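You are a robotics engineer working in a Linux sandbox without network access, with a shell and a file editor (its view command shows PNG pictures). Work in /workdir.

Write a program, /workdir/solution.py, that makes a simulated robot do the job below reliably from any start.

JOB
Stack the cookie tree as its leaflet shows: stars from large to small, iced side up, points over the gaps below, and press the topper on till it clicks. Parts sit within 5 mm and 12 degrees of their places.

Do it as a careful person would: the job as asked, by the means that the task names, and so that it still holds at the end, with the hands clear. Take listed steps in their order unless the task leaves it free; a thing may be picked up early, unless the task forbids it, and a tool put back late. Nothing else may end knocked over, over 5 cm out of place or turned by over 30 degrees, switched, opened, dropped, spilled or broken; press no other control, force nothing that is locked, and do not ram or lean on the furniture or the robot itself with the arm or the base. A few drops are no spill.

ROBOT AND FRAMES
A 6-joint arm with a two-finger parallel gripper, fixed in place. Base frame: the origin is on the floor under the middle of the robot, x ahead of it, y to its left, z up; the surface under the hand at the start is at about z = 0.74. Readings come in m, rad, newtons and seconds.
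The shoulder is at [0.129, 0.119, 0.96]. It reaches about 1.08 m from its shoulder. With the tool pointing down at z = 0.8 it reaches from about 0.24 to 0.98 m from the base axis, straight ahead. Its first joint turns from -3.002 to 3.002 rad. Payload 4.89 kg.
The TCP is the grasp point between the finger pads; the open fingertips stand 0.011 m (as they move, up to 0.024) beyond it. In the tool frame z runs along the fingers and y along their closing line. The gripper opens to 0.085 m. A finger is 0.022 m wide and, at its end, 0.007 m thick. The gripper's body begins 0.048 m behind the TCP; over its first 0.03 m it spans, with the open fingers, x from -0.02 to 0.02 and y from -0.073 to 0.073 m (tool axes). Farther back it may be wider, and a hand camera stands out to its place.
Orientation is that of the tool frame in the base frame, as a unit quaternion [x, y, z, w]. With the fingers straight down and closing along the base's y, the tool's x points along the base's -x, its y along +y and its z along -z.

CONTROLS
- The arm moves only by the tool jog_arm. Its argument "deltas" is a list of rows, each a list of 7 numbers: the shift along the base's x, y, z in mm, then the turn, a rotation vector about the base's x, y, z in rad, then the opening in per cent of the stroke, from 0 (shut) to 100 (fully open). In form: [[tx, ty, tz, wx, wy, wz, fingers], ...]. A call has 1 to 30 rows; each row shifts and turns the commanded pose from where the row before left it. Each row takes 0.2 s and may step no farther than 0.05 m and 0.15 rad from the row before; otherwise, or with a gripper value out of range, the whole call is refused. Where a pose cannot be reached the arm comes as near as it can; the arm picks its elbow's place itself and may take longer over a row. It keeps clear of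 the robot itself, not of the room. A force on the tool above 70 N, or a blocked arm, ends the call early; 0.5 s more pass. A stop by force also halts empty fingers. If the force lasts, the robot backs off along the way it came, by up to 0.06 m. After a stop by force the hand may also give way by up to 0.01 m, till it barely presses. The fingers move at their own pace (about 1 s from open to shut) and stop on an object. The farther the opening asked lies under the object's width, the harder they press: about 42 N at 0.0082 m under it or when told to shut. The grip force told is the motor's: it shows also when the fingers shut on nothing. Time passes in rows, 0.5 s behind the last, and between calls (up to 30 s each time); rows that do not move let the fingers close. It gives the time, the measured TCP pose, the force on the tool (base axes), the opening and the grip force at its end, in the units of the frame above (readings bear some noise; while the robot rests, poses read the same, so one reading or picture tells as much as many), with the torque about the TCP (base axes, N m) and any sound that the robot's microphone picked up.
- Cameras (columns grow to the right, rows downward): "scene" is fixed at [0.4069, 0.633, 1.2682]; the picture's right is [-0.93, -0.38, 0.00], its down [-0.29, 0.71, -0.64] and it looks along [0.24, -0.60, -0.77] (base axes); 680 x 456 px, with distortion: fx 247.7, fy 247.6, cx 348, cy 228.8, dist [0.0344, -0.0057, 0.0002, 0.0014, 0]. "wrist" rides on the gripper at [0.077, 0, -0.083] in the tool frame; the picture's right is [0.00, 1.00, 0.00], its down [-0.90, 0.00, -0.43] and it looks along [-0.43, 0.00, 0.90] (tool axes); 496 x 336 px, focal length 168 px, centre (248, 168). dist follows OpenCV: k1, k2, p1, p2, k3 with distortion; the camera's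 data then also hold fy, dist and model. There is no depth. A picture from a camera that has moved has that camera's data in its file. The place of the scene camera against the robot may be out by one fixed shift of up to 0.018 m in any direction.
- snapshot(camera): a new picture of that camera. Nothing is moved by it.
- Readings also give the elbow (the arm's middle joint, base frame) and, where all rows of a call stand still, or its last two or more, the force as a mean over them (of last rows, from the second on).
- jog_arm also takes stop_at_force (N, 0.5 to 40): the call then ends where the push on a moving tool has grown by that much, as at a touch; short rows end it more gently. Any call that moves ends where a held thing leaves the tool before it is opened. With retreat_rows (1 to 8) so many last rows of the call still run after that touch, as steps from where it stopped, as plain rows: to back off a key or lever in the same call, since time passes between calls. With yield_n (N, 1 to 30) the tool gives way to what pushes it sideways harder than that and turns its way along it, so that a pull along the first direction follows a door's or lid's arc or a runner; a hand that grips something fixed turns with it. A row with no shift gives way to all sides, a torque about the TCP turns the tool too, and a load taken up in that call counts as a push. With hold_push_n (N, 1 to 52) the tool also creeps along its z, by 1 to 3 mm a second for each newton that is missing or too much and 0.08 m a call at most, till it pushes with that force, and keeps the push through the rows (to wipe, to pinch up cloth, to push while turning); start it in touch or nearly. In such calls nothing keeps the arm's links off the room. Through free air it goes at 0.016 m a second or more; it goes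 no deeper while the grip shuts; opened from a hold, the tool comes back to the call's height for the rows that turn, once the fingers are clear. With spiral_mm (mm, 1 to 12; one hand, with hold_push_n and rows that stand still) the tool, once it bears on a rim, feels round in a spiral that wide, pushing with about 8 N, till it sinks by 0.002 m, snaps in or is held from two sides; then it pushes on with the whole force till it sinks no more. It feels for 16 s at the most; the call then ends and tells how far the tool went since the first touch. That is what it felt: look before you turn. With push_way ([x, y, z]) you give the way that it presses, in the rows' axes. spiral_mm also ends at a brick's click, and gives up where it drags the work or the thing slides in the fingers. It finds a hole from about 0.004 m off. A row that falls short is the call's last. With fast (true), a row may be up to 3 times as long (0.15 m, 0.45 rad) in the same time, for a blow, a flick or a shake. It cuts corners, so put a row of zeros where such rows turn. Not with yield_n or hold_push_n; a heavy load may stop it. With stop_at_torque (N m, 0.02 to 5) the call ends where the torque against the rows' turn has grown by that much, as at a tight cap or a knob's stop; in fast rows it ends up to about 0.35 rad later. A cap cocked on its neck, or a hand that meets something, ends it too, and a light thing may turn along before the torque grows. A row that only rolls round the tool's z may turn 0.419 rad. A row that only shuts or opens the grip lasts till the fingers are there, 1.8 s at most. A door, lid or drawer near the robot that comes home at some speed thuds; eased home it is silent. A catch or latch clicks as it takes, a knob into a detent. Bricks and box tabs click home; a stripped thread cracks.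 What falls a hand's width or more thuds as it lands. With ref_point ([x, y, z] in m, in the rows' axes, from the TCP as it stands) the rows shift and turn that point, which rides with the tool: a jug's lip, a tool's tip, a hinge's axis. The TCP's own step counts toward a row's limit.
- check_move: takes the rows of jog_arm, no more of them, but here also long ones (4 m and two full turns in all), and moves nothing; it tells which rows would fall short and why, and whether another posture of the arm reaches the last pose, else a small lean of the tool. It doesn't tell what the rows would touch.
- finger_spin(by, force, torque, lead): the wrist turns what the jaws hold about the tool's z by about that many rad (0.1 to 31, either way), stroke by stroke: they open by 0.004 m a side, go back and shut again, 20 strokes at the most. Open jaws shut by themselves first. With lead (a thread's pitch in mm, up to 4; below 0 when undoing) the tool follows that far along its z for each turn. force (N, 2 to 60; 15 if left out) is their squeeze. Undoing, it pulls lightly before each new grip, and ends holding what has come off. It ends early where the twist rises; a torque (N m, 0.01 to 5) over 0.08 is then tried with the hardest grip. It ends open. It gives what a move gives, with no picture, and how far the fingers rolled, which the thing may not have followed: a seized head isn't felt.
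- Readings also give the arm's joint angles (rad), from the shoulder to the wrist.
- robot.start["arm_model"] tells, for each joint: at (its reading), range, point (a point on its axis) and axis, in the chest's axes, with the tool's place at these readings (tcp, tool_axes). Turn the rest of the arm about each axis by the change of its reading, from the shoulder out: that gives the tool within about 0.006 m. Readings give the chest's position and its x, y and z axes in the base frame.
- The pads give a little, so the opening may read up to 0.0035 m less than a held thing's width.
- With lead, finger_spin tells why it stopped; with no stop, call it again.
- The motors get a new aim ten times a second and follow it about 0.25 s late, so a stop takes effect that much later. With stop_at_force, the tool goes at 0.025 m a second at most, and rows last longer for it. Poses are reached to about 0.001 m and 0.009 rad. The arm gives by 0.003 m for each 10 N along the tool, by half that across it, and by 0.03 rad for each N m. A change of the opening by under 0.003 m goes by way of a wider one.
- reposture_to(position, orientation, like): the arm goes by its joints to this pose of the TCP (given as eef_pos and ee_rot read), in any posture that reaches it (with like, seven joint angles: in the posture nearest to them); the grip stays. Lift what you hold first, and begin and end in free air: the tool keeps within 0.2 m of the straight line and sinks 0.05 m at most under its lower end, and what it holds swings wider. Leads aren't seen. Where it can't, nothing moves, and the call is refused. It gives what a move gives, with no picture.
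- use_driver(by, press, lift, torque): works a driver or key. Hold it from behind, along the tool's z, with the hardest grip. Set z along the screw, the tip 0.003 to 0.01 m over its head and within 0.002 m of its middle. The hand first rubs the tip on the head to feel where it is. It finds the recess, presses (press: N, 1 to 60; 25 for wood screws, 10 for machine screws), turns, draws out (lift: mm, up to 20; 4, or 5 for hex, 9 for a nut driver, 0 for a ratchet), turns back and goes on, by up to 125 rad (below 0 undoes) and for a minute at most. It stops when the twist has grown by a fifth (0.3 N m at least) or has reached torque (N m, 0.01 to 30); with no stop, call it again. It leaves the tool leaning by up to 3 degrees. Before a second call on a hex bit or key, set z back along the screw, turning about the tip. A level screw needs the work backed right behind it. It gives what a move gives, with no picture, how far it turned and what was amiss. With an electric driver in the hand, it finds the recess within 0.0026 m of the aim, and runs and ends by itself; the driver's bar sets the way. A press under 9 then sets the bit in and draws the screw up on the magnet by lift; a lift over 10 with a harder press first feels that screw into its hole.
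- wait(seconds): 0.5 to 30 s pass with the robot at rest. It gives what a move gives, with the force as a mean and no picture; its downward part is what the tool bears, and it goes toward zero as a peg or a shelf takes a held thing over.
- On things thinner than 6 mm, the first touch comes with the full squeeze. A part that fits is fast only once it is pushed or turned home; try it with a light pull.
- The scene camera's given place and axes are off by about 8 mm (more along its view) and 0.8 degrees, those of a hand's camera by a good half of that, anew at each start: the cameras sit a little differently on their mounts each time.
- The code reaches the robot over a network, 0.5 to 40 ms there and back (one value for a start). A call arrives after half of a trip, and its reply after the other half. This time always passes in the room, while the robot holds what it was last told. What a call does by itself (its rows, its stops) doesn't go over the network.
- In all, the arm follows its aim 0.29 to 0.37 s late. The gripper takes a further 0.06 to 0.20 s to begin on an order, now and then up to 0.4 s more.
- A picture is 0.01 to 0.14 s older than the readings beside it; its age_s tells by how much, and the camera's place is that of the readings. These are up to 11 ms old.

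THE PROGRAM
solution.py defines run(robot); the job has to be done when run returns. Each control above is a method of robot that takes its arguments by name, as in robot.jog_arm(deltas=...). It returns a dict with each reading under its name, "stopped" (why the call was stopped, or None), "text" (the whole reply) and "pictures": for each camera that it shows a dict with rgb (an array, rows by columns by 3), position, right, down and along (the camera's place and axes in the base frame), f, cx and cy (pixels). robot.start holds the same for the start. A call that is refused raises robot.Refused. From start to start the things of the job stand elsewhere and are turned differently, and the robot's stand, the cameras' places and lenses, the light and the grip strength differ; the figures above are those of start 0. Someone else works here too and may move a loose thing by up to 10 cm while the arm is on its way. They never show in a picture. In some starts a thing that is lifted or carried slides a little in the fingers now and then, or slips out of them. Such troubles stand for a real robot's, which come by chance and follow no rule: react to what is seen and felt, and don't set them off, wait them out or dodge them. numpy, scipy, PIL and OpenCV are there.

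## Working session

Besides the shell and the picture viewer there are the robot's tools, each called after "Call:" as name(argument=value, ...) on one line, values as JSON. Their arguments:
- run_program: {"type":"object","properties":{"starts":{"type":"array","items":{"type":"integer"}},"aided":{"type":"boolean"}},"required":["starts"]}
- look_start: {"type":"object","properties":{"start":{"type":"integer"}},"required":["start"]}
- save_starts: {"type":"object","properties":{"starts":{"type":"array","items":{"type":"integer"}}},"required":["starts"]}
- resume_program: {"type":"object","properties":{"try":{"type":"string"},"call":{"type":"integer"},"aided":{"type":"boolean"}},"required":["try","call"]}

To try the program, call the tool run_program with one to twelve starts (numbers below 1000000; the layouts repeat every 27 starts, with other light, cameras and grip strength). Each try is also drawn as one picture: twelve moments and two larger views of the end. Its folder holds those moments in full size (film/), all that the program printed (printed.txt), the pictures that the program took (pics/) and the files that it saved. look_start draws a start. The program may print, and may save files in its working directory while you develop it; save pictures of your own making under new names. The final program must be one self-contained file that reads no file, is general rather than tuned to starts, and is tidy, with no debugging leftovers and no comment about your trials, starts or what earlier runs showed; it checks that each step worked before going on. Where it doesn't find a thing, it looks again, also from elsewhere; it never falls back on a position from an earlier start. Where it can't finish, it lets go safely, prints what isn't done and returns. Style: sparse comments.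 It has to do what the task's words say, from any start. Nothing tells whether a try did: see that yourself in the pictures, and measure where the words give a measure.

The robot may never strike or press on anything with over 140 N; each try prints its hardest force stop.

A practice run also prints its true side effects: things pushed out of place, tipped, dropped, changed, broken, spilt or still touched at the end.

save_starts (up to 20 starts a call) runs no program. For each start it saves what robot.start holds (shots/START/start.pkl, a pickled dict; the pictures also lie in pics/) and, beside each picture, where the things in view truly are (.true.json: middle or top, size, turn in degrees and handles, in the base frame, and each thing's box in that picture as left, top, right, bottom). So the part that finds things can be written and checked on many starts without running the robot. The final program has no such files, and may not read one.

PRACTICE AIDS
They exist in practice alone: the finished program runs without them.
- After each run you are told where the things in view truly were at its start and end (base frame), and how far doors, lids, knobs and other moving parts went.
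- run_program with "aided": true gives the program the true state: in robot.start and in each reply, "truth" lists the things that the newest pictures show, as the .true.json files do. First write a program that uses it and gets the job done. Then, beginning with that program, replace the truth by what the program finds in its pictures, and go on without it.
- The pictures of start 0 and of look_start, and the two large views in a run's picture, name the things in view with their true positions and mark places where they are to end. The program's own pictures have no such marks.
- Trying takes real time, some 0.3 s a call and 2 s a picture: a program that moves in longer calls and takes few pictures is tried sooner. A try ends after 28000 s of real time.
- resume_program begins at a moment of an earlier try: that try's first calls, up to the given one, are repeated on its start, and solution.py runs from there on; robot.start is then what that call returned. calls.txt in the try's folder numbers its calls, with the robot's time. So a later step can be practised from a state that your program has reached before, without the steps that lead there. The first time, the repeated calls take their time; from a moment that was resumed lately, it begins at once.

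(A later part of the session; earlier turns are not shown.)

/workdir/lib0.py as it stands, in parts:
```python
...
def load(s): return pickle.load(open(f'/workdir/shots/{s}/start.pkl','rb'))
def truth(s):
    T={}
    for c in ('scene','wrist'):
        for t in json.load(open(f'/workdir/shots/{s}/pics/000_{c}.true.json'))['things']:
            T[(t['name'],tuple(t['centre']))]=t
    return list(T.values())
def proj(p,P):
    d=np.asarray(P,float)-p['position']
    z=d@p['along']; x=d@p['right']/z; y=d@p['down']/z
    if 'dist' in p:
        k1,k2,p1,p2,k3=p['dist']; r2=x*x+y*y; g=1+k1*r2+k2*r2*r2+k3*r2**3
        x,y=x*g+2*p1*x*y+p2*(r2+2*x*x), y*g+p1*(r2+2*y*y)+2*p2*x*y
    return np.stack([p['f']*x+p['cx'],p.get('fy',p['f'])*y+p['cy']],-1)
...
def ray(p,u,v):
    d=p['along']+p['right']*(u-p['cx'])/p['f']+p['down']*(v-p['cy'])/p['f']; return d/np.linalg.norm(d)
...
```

View /workdir/pics/a.png

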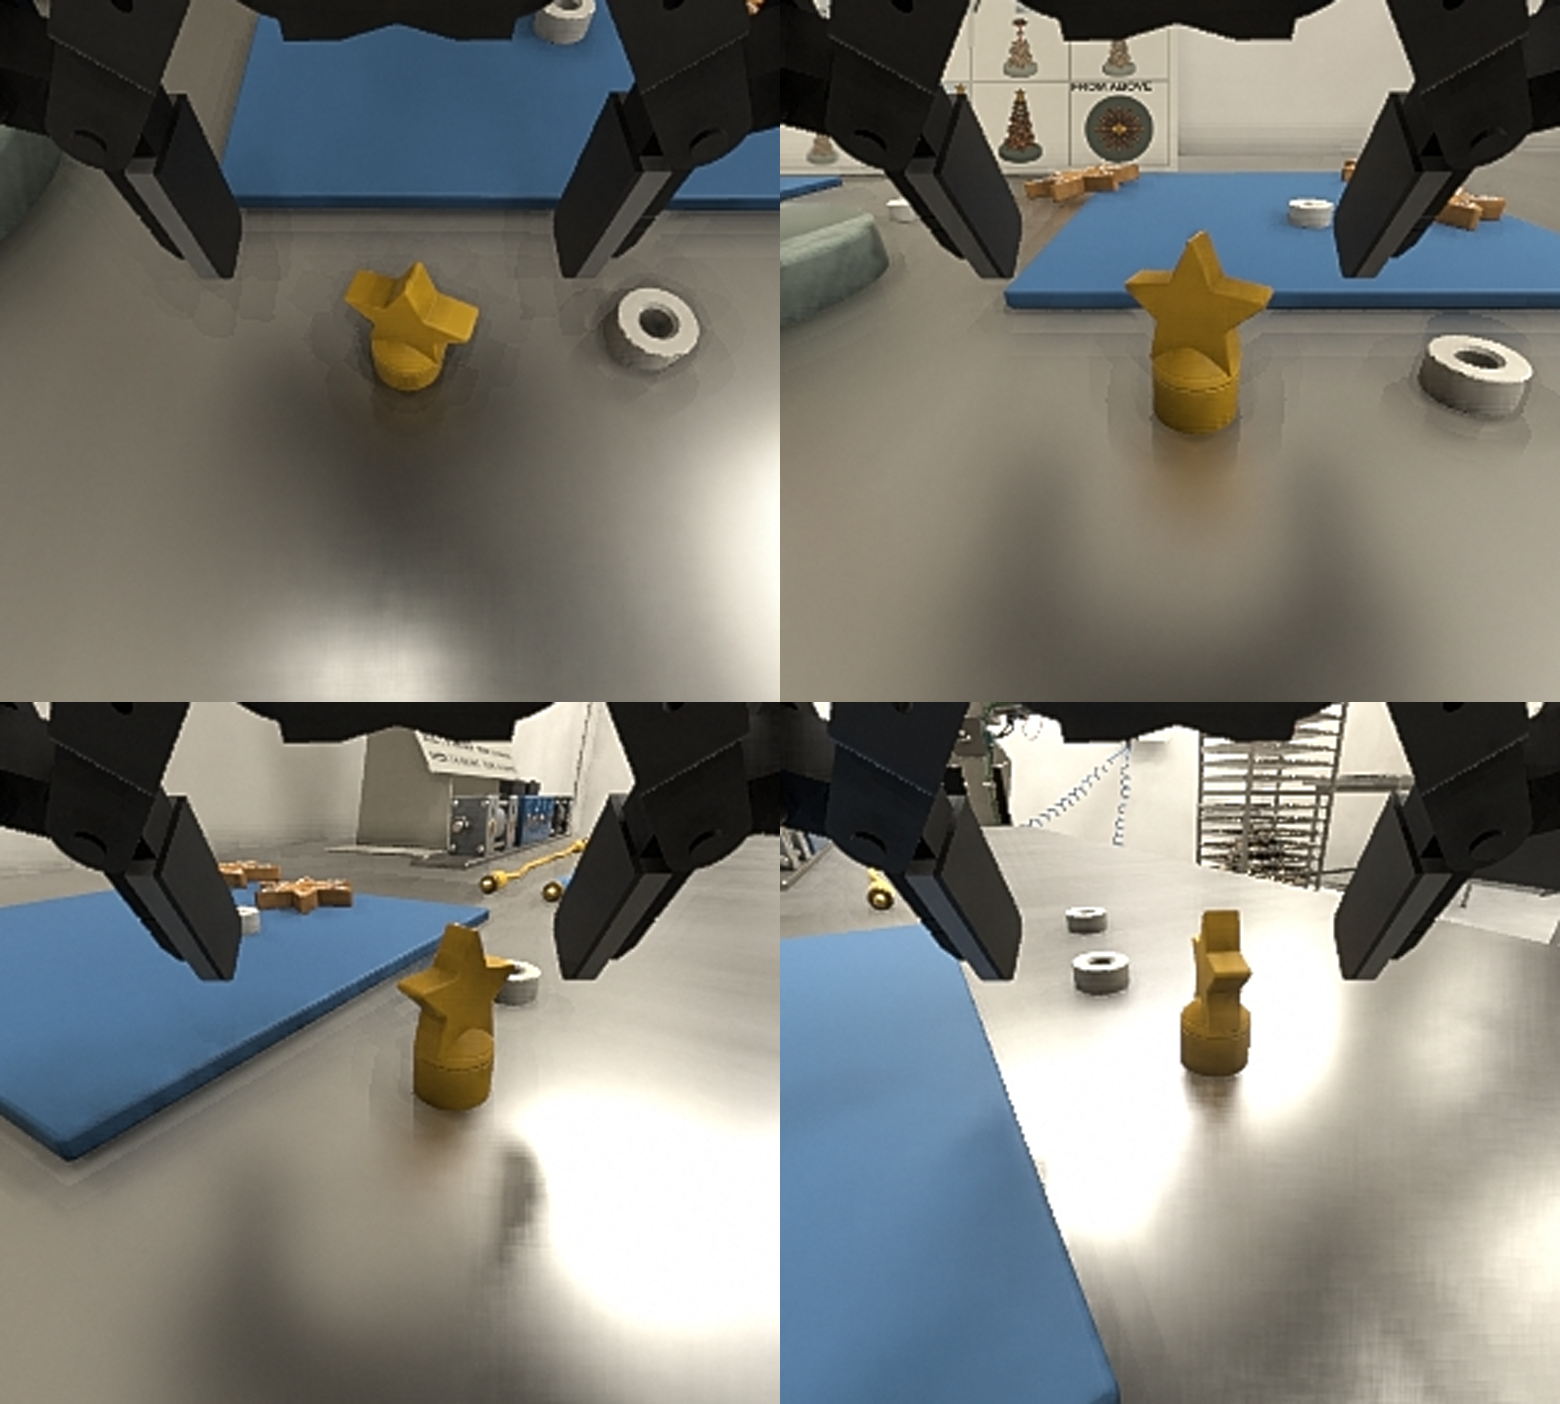

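View /workdir/pics/b.png

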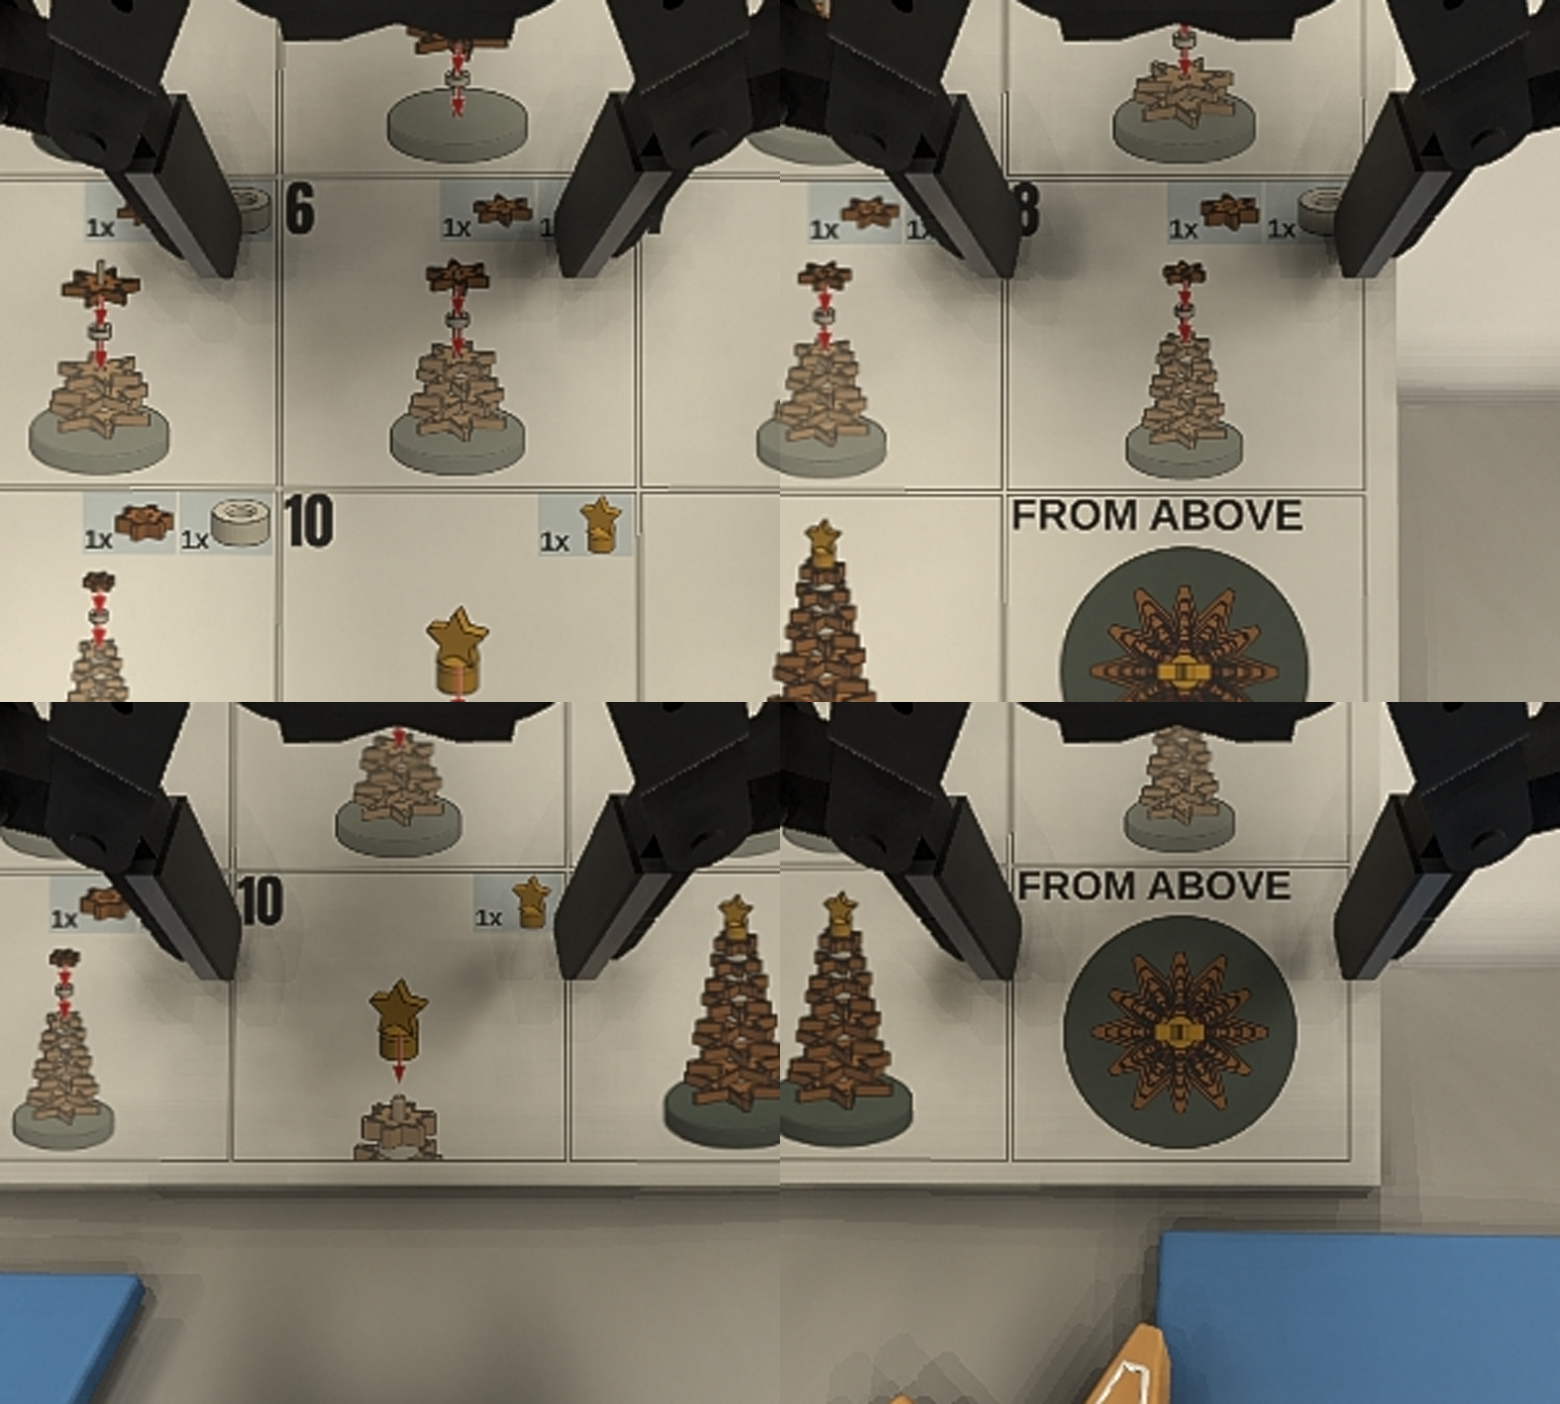

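```bash
cd /workdir; cat > solution.py <<'E'
import numpy as np, cv2, pickle
from scipy.spatial.transform import Rotation as Rot
DOWN=np.diag([-1.,1,-1])
def pose(r): return np.array(r['eef_pos']),Rot.from_quat(r['ee_rot']).as_matrix()
def run(robot):
    S={'r':robot.start}; L=[]
    def go(p,R,g=100):
        p0,R0=pose(S['r']); d=(np.array(p)-p0); w=Rot.from_matrix(R@R0.T).as_rotvec()
        n=int(max(np.linalg.norm(d)/.045,np.linalg.norm(w)/.14))+1
        S['r']=robot.jog_arm(deltas=[[*(d*1000/n),*(w/n),g]]*n+[[0]*6+[g]]*3)
        print(p,S['r']['eef_pos'],S['r']['ee_rot'],S['r']['width'],S['r']['stopped'])
    def snap(c='wrist'):
        r=robot.snapshot(camera=c); L.append((c,{k:v for k,v in S['r'].items() if k!='pictures'},r['pictures'][c]))
    rx=lambda a:Rot.from_euler('y',a,degrees=True).as_matrix()
    rz=lambda a:Rot.from_euler('z',a,degrees=True).as_matrix()
    go([.5,.1,1.1],DOWN)
    go([.47,.40,1.02],rz(22)@DOWN); snap('scene')
    go([.47,.40,1.02],rz(22)@DOWN,0); snap('scene')
    go([.47,.40,1.02],rz(112)@DOWN); snap('scene')
    go([.47,.40,1.02],rz(112)@DOWN,30); snap('scene')
    go([.47,.40,1.02],rz(22)@DOWN)
    ax=np.array([-.9258,-.3781,0])
    go([.47,.42,.98],Rot.from_rotvec(ax*.75).as_matrix()@rz(22)@DOWN); snap('scene')
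    go([.5,.3,1.05],DOWN)
    for g in (100,80,60,40,20,0):
        go([.688,.242,.995],DOWN,g); snap()
    go([.688,.242,.975],rx(-30)@DOWN); snap()
    go([.688,.242,.975],rz(60)@rx(-30)@DOWN); snap()
    go([.688,.242,.975],rz(-60)@rx(-30)@DOWN); snap()
    go([.688,.242,1.0],DOWN)
    go([.765,.242,.99],DOWN); snap()
    go([.765,.242,1.05],DOWN)
    go([.55,.242,1.05],DOWN)
    go([.62,.242,.82],rx(-30)@DOWN); snap()
    pickle.dump(L,open('L.pkl','wb'))
E
python3 -c "
from lib0 import *
ims=[]
for s in range(27):
    d=load(s); st=[t for t in truth(s) if t['name']=='tree stand'][0]['centre']
    row=[]
    for c in ('scene','wrist'):
        p=d['pictures'][c]; h=cv2.cvtColor(p['rgb'],cv2.COLOR_RGB2HSV)
        m=((h[...,0]>=19)&(h[...,0]<=30)&(h[...,1]>170)&(h[...,2]>60)).astype(np.uint8)
        n,l,S,C=cv2.connectedComponentsWithStats(m); best=None
        for i in np.argsort(-S[:,4]):
            if i==0: continue
            r=ray(p,*C[i]); P=p['position']+r*(.76-p['position'][2])/r[2]
            if r[2]<0 and abs(P[1]-st[1])<.5 and abs(P[0]-st[0])<.4 and S[i,2]<40: best=C[i];break
        if best is None: row.append(np.zeros((160,160,3),np.uint8)); continue
        im=cv2.resize(cv2.getRectSubPix(p['rgb'],(32,32),tuple(best)),(160,160),interpolation=cv2.INTER_CUBIC)[:,:,::-1].copy()
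        cv2.putText(im,str(s),(5,20),0,.7,(0,0,255),2); row.append(im)
    ims.append(np.hstack(row))
ims+= [ims[0]*0]*3
cv2.imwrite('pics/b.png',np.vstack([np.hstack(ims[j*5:j*5+5]) for j in range(6)]))
"
```

```text
(no output)
```

Call:
run_program(starts=[0])

```text
start 0: the program ran to its end; ended at 50 s after 38 calls; force stops 0; side effects: none; picture: runs/005_start0/film.png
truly, at the start (base frame, m): tree stand middle [0.688, 0.242, 0.849], turned 73.0 degrees; fondant ring middle [0.538, 0.403, 0.745], turned -68.0 degrees; star cookie middle [0.89, 0.529, 0.754], turned -176.0 degrees; fondant ring middle [0.82, 0.215, 0.745], turned -80.0 degrees; star cookie middle [0.915, -0.162, 0.754], turned -141.0 degrees; fondant ring middle [0.664, 0.678, 0.745], turned -15.0 degrees; star cookie middle [0.892, 0.108, 0.752], turned -18.0 degrees; fondant ring middle [0.664, 0.618, 0.753], turned 112.0 degrees; star cookie middle [0.884, 0.412, 0.754], turned -14.0 degrees; fondant ring middle [0.586, 0.44, 0.745], turned 71.0 degrees; star cookie middle [0.784, -0.124, 0.754], turned 8.0 degrees; fondant ring middle [0.767, -0.046, 0.753], turned 57.0 degrees; star cookie middle [0.563, 0.529, 0.746], turned 22.0 degrees; fondant ring middle [0.612, -0.05, 0.745], turned 66.0 degrees; star cookie middle [0.731, 0.685, 0.746], turned 17.0 degrees; fondant ring middle [0.587, -0.14, 0.745], turned 144.0 degrees
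truly, at the end (base frame, m): tree stand middle [0.688, 0.242, 0.849], turned 73.0 degrees; fondant ring middle [0.538, 0.403, 0.745], turned -68.0 degrees; star cookie middle [0.89, 0.529, 0.754], turned -176.0 degrees; fondant ring middle [0.82, 0.215, 0.745], turned -80.0 degrees; star cookie middle [0.915, -0.162, 0.754], turned -141.0 degrees; fondant ring middle [0.664, 0.678, 0.745], turned -15.0 degrees; star cookie middle [0.892, 0.108, 0.752], turned -18.0 degrees; fondant ring middle [0.664, 0.618, 0.753], turned 112.0 degrees; star cookie middle [0.884, 0.412, 0.754], turned -14.0 degrees; fondant ring middle [0.586, 0.44, 0.745], turned 71.0 degrees; star cookie middle [0.784, -0.124, 0.754], turned 8.0 degrees; fondant ring middle [0.767, -0.046, 0.753], turned 57.0 degrees; star cookie middle [0.563, 0.529, 0.746], turned 22.0 degrees; star cookie middle [0.731, 0.685, 0.746], turned 17.0 degrees; star cookie middle [0.898, 0.217, 0.746], turned -66.0 degrees; sugar topper middle [0.605, 0.026, 0.763], turned 68.0 degrees
[0.5, 0.1, 1.1] [0.4996, 0.1008, 1.1007] [0.0, 1.0, 0.0, 0.0] 0.0854 None
[0.47, 0.4, 1.02] [0.4704, 0.3996, 1.0193] [-0.192, 0.981, 0.001, 0.001] 0.0854 None
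[0.47, 0.4, 1.02] [0.4705, 0.3999, 1.02] [-0.188, 0.982, 0.001, -0.002] 0.0 None
[0.47, 0.4, 1.02] [0.4701, 0.3995, 1.0198] [0.829, -0.559, -0.001, -0.002] 0.0853 None
[0.47, 0.4, 1.02] [0.4701, 0.3995, 1.0199] [0.83, -0.558, 0.003, 0.001] 0.0251 None
[0.47, 0.4, 1.02] [0.4701, 0.3997, 1.0201] [-0.193, 0.981, -0.001, 0.0] 0.0851 None
[0.47, 0.42, 0.98] [0.4704, 0.4202, 0.9802] [-0.177, 0.914, -0.356, 0.074] 0.0851 None
[0.5, 0.3, 1.05] [0.4988, 0.2995, 1.0501] [-0.002, 1.0, -0.004, -0.001] 0.0851 None
[0.688, 0.242, 0.995] [0.6881, 0.242, 0.9951] [0.003, 1.0, 0.002, -0.001] 0.0851 None
[0.688, 0.242, 0.995] [0.6881, 0.242, 0.9951] [-0.002, 1.0, 0.002, -0.001] 0.0686 None
[0.688, 0.242, 0.995] [0.6881, 0.242, 0.9942] [0.003, 1.0, -0.002, 0.001] 0.0512 None
[0.688, 0.242, 0.995] [0.688, 0.2423, 0.9952] [-0.002, 1.0, -0.002, 0.001] 0.0345 None
[0.688, 0.242, 0.995] [0.6879, 0.2424, 0.9952] [-0.002, 1.0, 0.002, -0.001] 0.017 None
[0.688, 0.242, 0.995] [0.6879, 0.2424, 0.9952] [0.003, 1.0, 0.002, -0.001] 0.0001 None
[0.688, 0.242, 0.975] [0.6879, 0.2411, 0.9748] [-0.001, 0.966, -0.004, 0.26] 0.085 None
[0.688, 0.242, 0.975] [0.6883, 0.2426, 0.9758] [-0.482, 0.837, 0.13, 0.224] 0.085 None
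[0.688, 0.242, 0.975] [0.6879, 0.2421, 0.9736] [0.482, 0.837, -0.128, 0.225] 0.085 None
[0.688, 0.242, 1.0] [0.6882, 0.2432, 0.9996] [0.002, 1.0, 0.0, 0.0] 0.085 None
[0.765, 0.242, 0.99] [0.7652, 0.2407, 0.9892] [-0.003, 1.0, 0.0, 0.001] 0.085 None
[0.765, 0.242, 1.05] [0.765, 0.2432, 1.0519] [0.002, 1.0, 0.0, 0.0] 0.085 None
[0.55, 0.242, 1.05] [0.5494, 0.2418, 1.0478] [-0.003, 1.0, -0.001, -0.001] 0.085 None
[0.62, 0.242, 0.82] [0.6206, 0.2423, 0.8217] [0.001, 0.966, 0.0, 0.258] 0.085 None
```

View /workdir/pics/b.png

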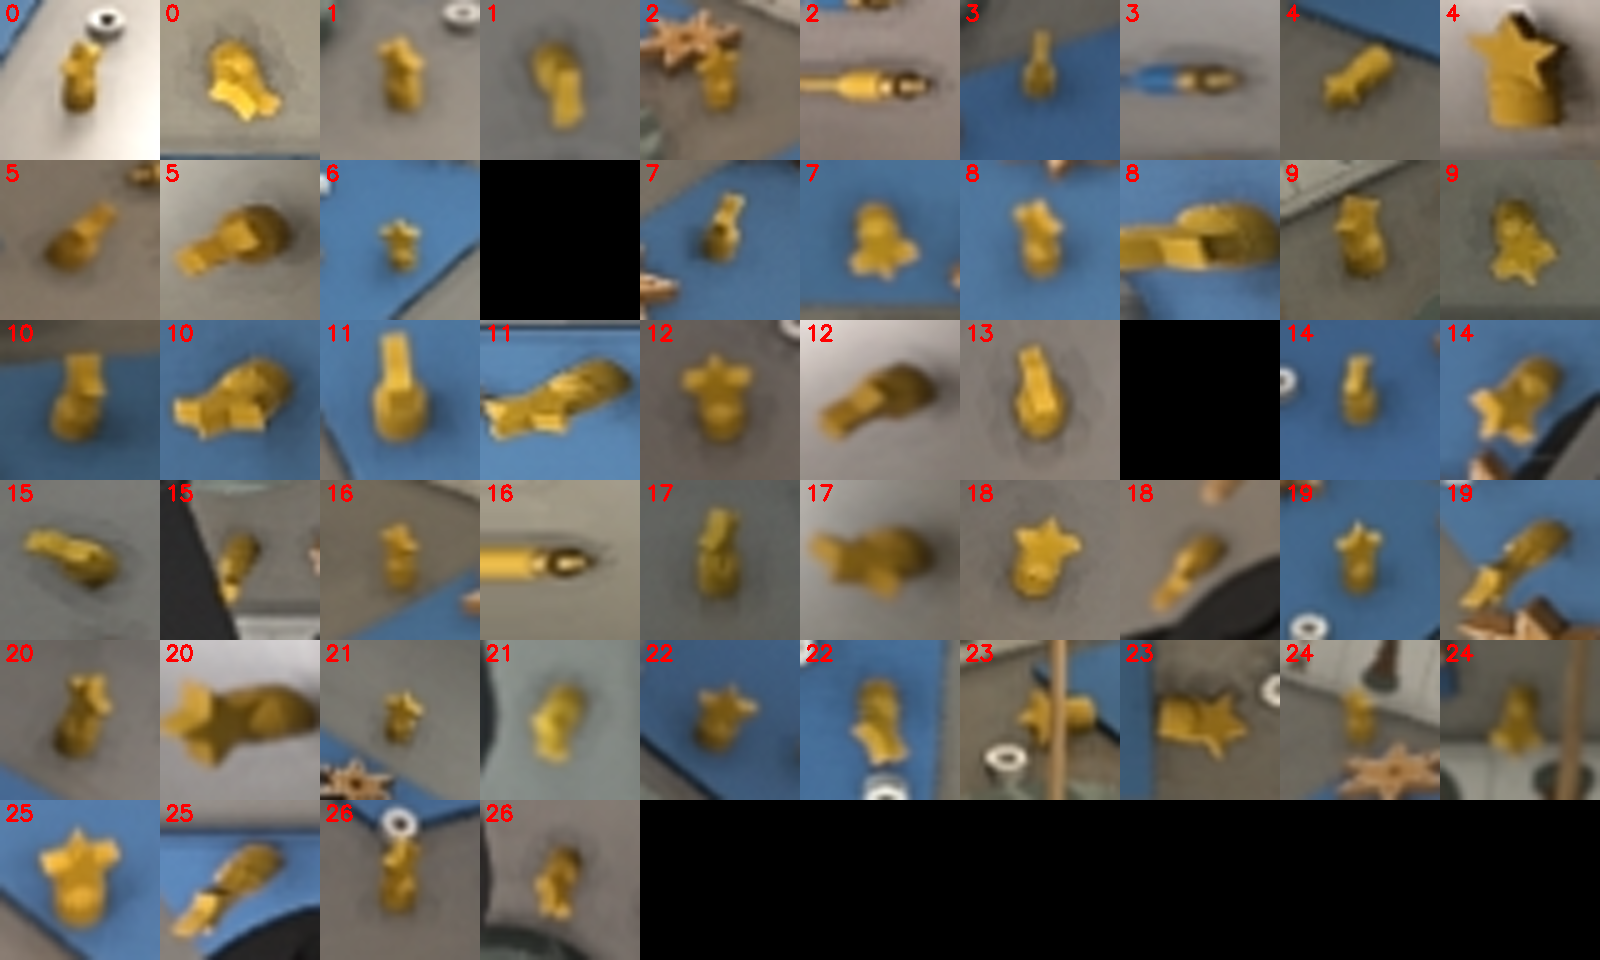

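```bash
cd /workdir; python3 -c "
from lib0 import *
from scipy.spatial.transform import Rotation as Rot
L=pickle.load(open('runs/005_start0/L.pkl','rb'))
ims=[]
for i in (0,1,2,4):
    c,r,p=L[i]; R=Rot.from_quat(r['ee_rot']).as_matrix(); t=np.array(r['eef_pos'])
    # plane through tool axis
    a=np.arange(-.13,.13,.0005); z=np.arange(-.26,.06,.0005)
    Z,A=np.meshgrid(z,a,indexing='ij')
    ax=R[:,1] if i in (0,1,4) else R[:,0]
    ax=R[:,0] if abs(R[:,0]@p['right'])>.7 else R[:,1]
    uv=proj(p,t+A[...,None]*ax+Z[...,None]*R[:,2]).astype(np.float32)
    im=cv2.remap(p['rgb'],uv[...,0],uv[...,1],cv2.INTER_CUBIC)[:,:,::-1]
    im=(255*(im/255.)**.55).astype(np.uint8).copy()
    for k in range(-12,13,2): cv2.line(im,(260+k*20,0),(260+k*20,639),(0,0,255) if k==0 else (0,160,0),1)
    for k in range(-26,6,2): cv2.line(im,(0,520+k*20),(519,520+k*20),(0,0,255) if k==0 else (0,160,0),1)
    ims.append(im)
cv2.imwrite('pics/a.png',np.vstack([np.hstack(ims[:2]),np.hstack(ims[2:])]))
ims=[l[2]['rgb'][:,:,::-1] for l in L]
cv2.imwrite('pics/b.png',np.vstack([np.hstack([ims[i] for i in r]) for r in ((5,8,10),(11,12,13),(14,15,6))]))
cv2.imwrite('pics/c.png',np.vstack([np.hstack([ims[i] for i in r]) for r in ((0,2),(3,4))]))
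"
```

```text
(no output)
```

View /workdir/pics/a.png

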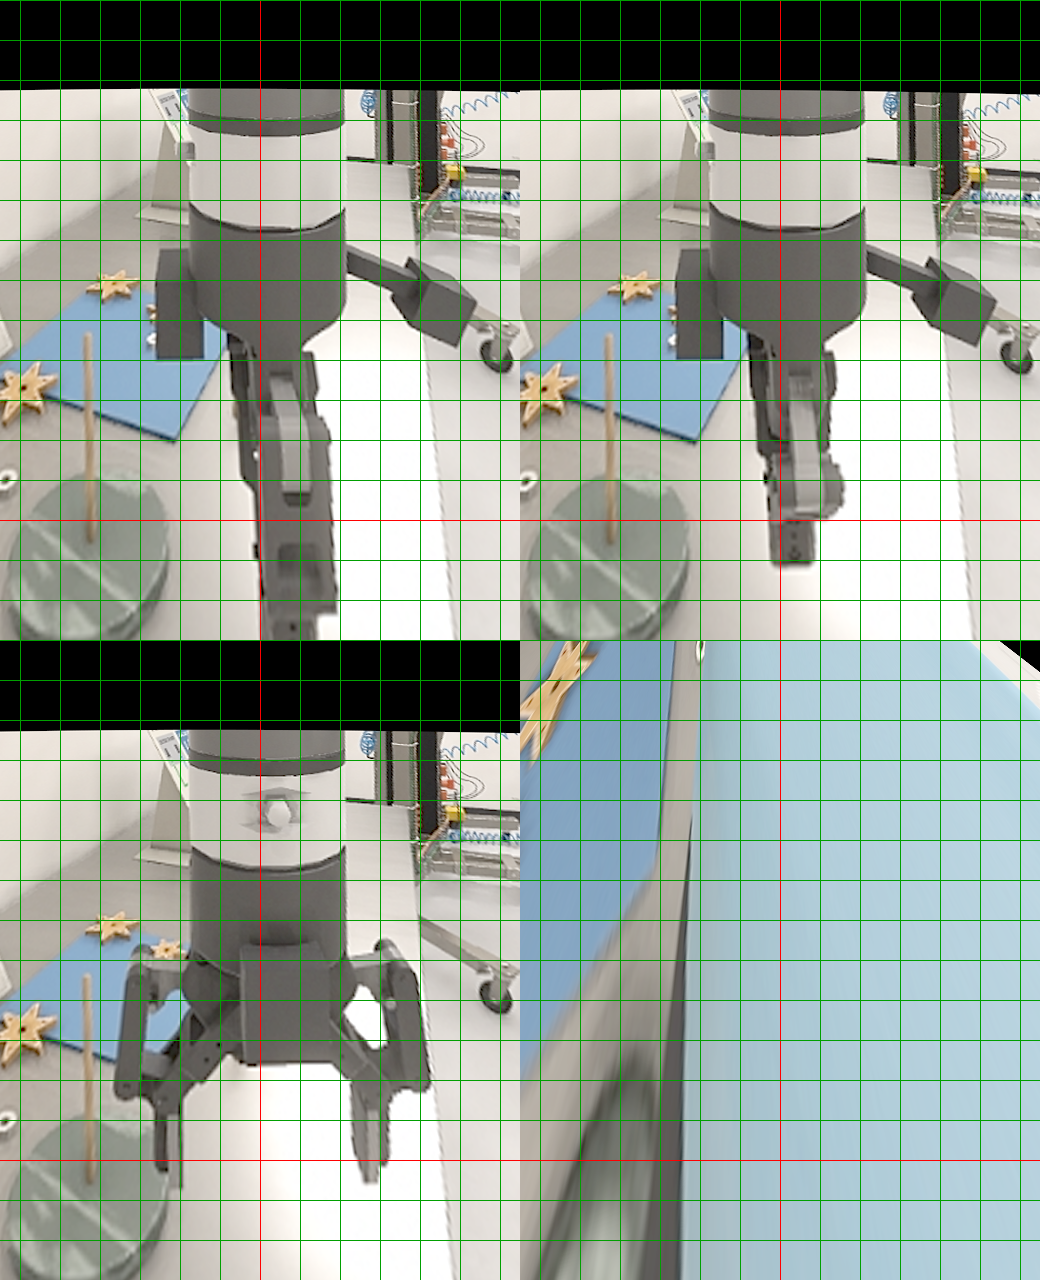

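View /workdir/pics/b.png

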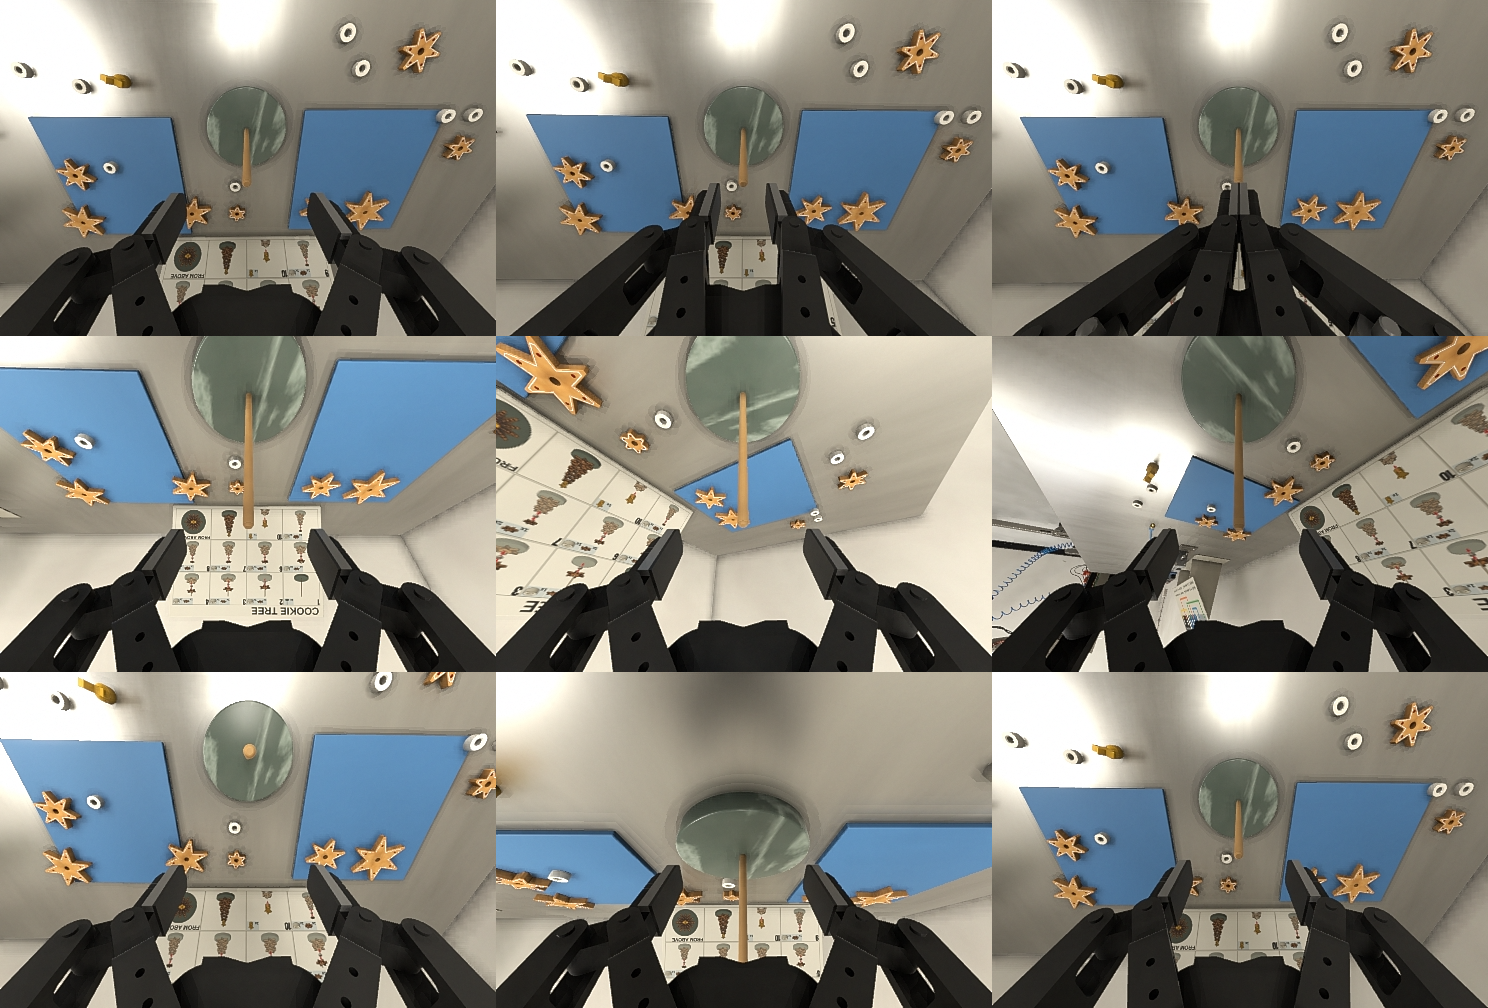

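```bash
cd /workdir; cat > exp_head.py <<'E'
import numpy as np, cv2, pickle
from scipy.spatial.transform import Rotation as Rot
DOWN=np.diag([-1.,1,-1])
np.set_printoptions(precision=4,suppress=True)
def pose(r): return np.array(r['eef_pos']),Rot.from_quat(r['ee_rot']).as_matrix()
ry=lambda a:Rot.from_euler('y',a,degrees=True).as_matrix()
rz=lambda a:Rot.from_euler('z',a,degrees=True).as_matrix()
def ori(h,t): return rz(h)@ry(-t)@DOWN
def tipz(w): return .011+np.sqrt(.05706**2-(w/2-.0052)**2)-.043
class X:
    def __init__(s,robot): s.robot=robot; s.r=robot.start; s.L=[]; s.g=100
    def go(s,p,R=None,g=None,step=.045,rest=0,quiet=True,**k):
        if g is not None: s.g=g
        p0,R0=pose(s.r); d=(np.array(p)-p0)
        w=Rot.from_matrix(R@R0.T).as_rotvec() if R is not None else np.zeros(3)
        n=int(max(np.linalg.norm(d)/step,np.linalg.norm(w)/.14))+1
        s.r=s.robot.jog_arm(deltas=[[*(d*1000/n),*(w/n),s.g]]*n+[[0]*6+[s.g]]*rest,**k)
        if not quiet or s.r['stopped']: s.show(p)
    def show(s,tag=''):
        r=s.r; print(tag,r['eef_pos'],r['ee_rot'],'w',r['width'],r['finger_force'],'F',r['contact_force'],r['ft_torque'],r['stopped'],{k:v for k,v in r.items() if 'sound' in k or 'hear' in k})
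    def grip(s,g):
        s.g=g; s.r=s.robot.jog_arm(deltas=[[0]*6+[g]]); s.show('grip%g'%g)
    def snap(s,c='wrist',tag=''):
        r=s.robot.snapshot(camera=c); s.L.append((tag,{k:v for k,v in s.r.items() if k!='pictures'},r['pictures'][c],r.get('truth'))); return r.get('truth')
    def near(s,P,c='wrist',tag=''):
        T=s.snap(c,tag); t=min(T,key=lambda t:np.linalg.norm(np.array(t['centre'])-P)); print('   ',tag,t); return t
    def save(s): pickle.dump(s.L,open('L.pkl','wb'))
E
cat exp_head.py > solution.py; cat >> solution.py <<'E'
def run(robot):
    x=X(robot)
    for t,g in ((0,100),(0,70),(0,30),(35,85),(35,30),(20,80)):
        R=ori(0,t); w=g*.00085
        low=(R@np.array([.011,0,tipz(w)]))[2]
        x.go([.48,0.1,.75-low],R,g,rest=3)
        x.go([.48,0.1,.736-low],R,step=.001,stop_at_force=3)
        p,Rm=pose(x.r); print('   tip z',t,g,p[2]+min((Rm@np.array([a,b,tipz(x.r['width'])]))[2] for a in (-.011,.011) for b in(-w/2,w/2)))
        x.r=robot.wait(seconds=.5); x.show('wait')
        x.go([.48,0.1,.76-low],R)
    x.go([.48,.3,.95],ori(0,0),100)
    x.go([.6,.5,.95],ori(0,0),100)
    C=np.array([.89,.529,.748])
    for t in (35,28,20):
        R=ori(4,t); f=rz(4)@np.array([1,0,0]); h=.0115
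        off=(h/np.tan(np.radians(t))-h*np.tan(np.radians(t)))/2 if .022*np.sin(np.radians(t))>h else (.022*np.cos(np.radians(t))-h*np.tan(np.radians(t)))/2
        P=C+[0,0,.001]-f*off-R@np.array([.011,0,tipz(.068)])
        x.go(P+[0,0,.05],R,100); x.near(C,tag='before')
        x.go(P+[0,0,.004],R,step=.02);x.go(P,R,quiet=False); x.grip(80); x.grip(70); x.grip(60); x.near(C,tag='closed')
        x.go(P+[0,0,.02],R,step=.005,quiet=False); x.near(C,tag='lifted')
        x.r=robot.wait(seconds=3); x.show(); x.near(C,tag='lifted')
        x.go(P+[0,0,.001],R,step=.005,quiet=False); x.grip(100)
        x.go(P+[0,0,.05],R,100); tt=x.near(C,tag='after'); C[:2]=tt['centre'][:2]
    x.save()
E
```

```text
(no output)
```

Call:
run_program(starts=[0], aided=true)

```text
start 0: the program ran to its end; ended at 97 s after 74 calls; force stops 0; side effects: none; picture: runs/006_start0/film.png
truly, at the start (base frame, m): tree stand middle [0.688, 0.242, 0.849], turned 73.0 degrees; fondant ring middle [0.538, 0.403, 0.745], turned -68.0 degrees; star cookie middle [0.89, 0.529, 0.754], turned -176.0 degrees; fondant ring middle [0.82, 0.215, 0.745], turned -80.0 degrees; star cookie middle [0.915, -0.162, 0.754], turned -141.0 degrees; fondant ring middle [0.664, 0.678, 0.745], turned -15.0 degrees; star cookie middle [0.892, 0.108, 0.752], turned -18.0 degrees; fondant ring middle [0.664, 0.618, 0.753], turned 112.0 degrees; star cookie middle [0.884, 0.412, 0.754], turned -14.0 degrees; fondant ring middle [0.586, 0.44, 0.745], turned 71.0 degrees; star cookie middle [0.784, -0.124, 0.754], turned 8.0 degrees; fondant ring middle [0.767, -0.046, 0.753], turned 57.0 degrees; star cookie middle [0.563, 0.529, 0.746], turned 22.0 degrees; fondant ring middle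 [0.612, -0.05, 0.745], turned 66.0 degrees; star cookie middle [0.731, 0.685, 0.746], turned 17.0 degrees; fondant ring middle [0.587, -0.14, 0.745], turned 144.0 degrees
truly, at the end (base frame, m): tree stand middle [0.688, 0.242, 0.849], turned 73.0 degrees; fondant ring middle [0.538, 0.403, 0.745], turned -68.0 degrees; star cookie middle [0.873, 0.529, 0.754], turned -176.0 degrees; fondant ring middle [0.82, 0.215, 0.745], turned -80.0 degrees; fondant ring middle [0.664, 0.678, 0.745], turned -15.0 degrees; star cookie middle [0.892, 0.108, 0.752], turned -18.0 degrees; fondant ring middle [0.664, 0.618, 0.753], turned 112.0 degrees; star cookie middle [0.884, 0.412, 0.754], turned -14.0 degrees; fondant ring middle [0.586, 0.44, 0.745], turned 71.0 degrees; star cookie middle [0.563, 0.529, 0.746], turned 22.0 degrees; fondant ring middle [0.612, -0.05, 0.745], turned 66.0 degrees; star cookie middle [0.731, 0.685, 0.746], turned 17.0 degrees; fondant ring middle [0.587, -0.14, 0.745], turned 144.0 degrees; star cookie middle [0.898, 0.217, 0.746], turned -66.0 degrees; sugar topper middle [0.605, 0.026, 0.763], turned 68.0 degrees; pastry board middle [0.804, 0.487, 0.744], turned -90.0 degrees
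0, 'foot_top_z': [0.748, 0.76]}
 [0.8813, 0.5284, 0.782] [-0.033, 0.971, 0.006, 0.237] w 0.0512 3.3 F [-1.2, -0.9, 5.1] [0.0, 0.03, 0.0] None {}
    lifted {'name': 'star cookie', 'centre': [0.881, 0.528, 0.754], 'size': [0.114, 0.101, 0.012], 'yaw': -176.0, 'tilt': 0, 'foot_top_z': [0.748, 0.76]}
[0.882  0.5286 0.7704] [0.8813, 0.5287, 0.7816] [-0.035, 0.969, 0.007, 0.245] w 0.0526 5.7 F [-3.7, -1.9, 21.4] [-0.18, 0.05, 0.0] None {}
grip100 [0.8814, 0.5289, 0.7826] [-0.035, 0.969, 0.006, 0.245] w 0.0852 0.0 F [-0.7, 0.3, 0.2] [0.01, 0.01, 0.01] None {}
    after {'name': 'star cookie', 'centre': [0.881, 0.528, 0.754], 'size': [0.114, 0.101, 0.012], 'yaw': -176.0, 'tilt': 0, 'foot_top_z': [0.748, 0.76]}
    before {'name': 'star cookie', 'centre': [0.881, 0.528, 0.754], 'size': [0.114, 0.101, 0.012], 'yaw': -176.0, 'tilt': 0, 'foot_top_z': [0.748, 0.76]}
[0.8772 0.5277 0.769 ] [0.877, 0.5283, 0.7691] [-0.034, 0.984, 0.009, 0.173] w 0.0852 0.0 F [-0.1, 0.7, 0.0] [0.02, -0.02, -0.01] None {}
grip80 [0.877, 0.5284, 0.77] [-0.034, 0.984, 0.01, 0.174] w 0.0717 15.7 F [-0.3, -0.1, 3.0] [-0.01, -0.02, 0.0] None {}
grip70 [0.8786, 0.5282, 0.7743] [-0.031, 0.984, 0.014, 0.177] w 0.0676 31.6 F [1.8, 0.3, 7.6] [0.45, 0.0, -0.11] None {}
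grip60 [0.8795, 0.5279, 0.7795] [-0.033, 0.983, 0.009, 0.18] w 0.0561 26.4 F [2.8, -1.3, 13.8] [-0.01, -0.07, 0.08] None {}
    closed {'name': 'star cookie', 'centre': [0.878, 0.528, 0.754], 'size': [0.114, 0.101, 0.012], 'yaw': -176.0, 'tilt': 0, 'foot_top_z': [0.748, 0.76]}
[0.8772 0.5277 0.789 ] [0.8756, 0.5289, 0.782] [-0.033, 0.985, 0.005, 0.171] w 0.0514 3.9 F [1.7, 0.4, 5.0] [-0.03, -0.05, 0.03] None {}
    lifted {'name': 'star cookie', 'centre': [0.873, 0.529, 0.754], 'size': [0.114, 0.101, 0.012], 'yaw': -176.0, 'tilt': 0, 'foot_top_z': [0.748, 0.76]}
 [0.8755, 0.5289, 0.7819] [-0.033, 0.985, 0.006, 0.17] w 0.0514 3.4 F [0.4, -0.2, 5.8] [-0.03, 0.01, -0.02] None {}
    lifted {'name': 'star cookie', 'centre': [0.873, 0.529, 0.754], 'size': [0.114, 0.101, 0.012], 'yaw': -176.0, 'tilt': 0, 'foot_top_z': [0.748, 0.76]}
[0.8772 0.5277 0.77  ] [0.876, 0.5285, 0.7811] [-0.036, 0.984, 0.008, 0.174] w 0.0527 8.0 F [-6.2, 0.2, 21.4] [-0.02, 0.15, -0.09] None {}
grip100 [0.8763, 0.5288, 0.7813] [-0.036, 0.984, 0.008, 0.173] w 0.0851 0.1 F [0.0, -0.3, 0.2] [0.01, 0.02, -0.03] None {}
    after {'name': 'star cookie', 'centre': [0.873, 0.529, 0.754], 'size': [0.114, 0.101, 0.012], 'yaw': -176.0, 'tilt': 0, 'foot_top_z': [0.748, 0.76]}
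```

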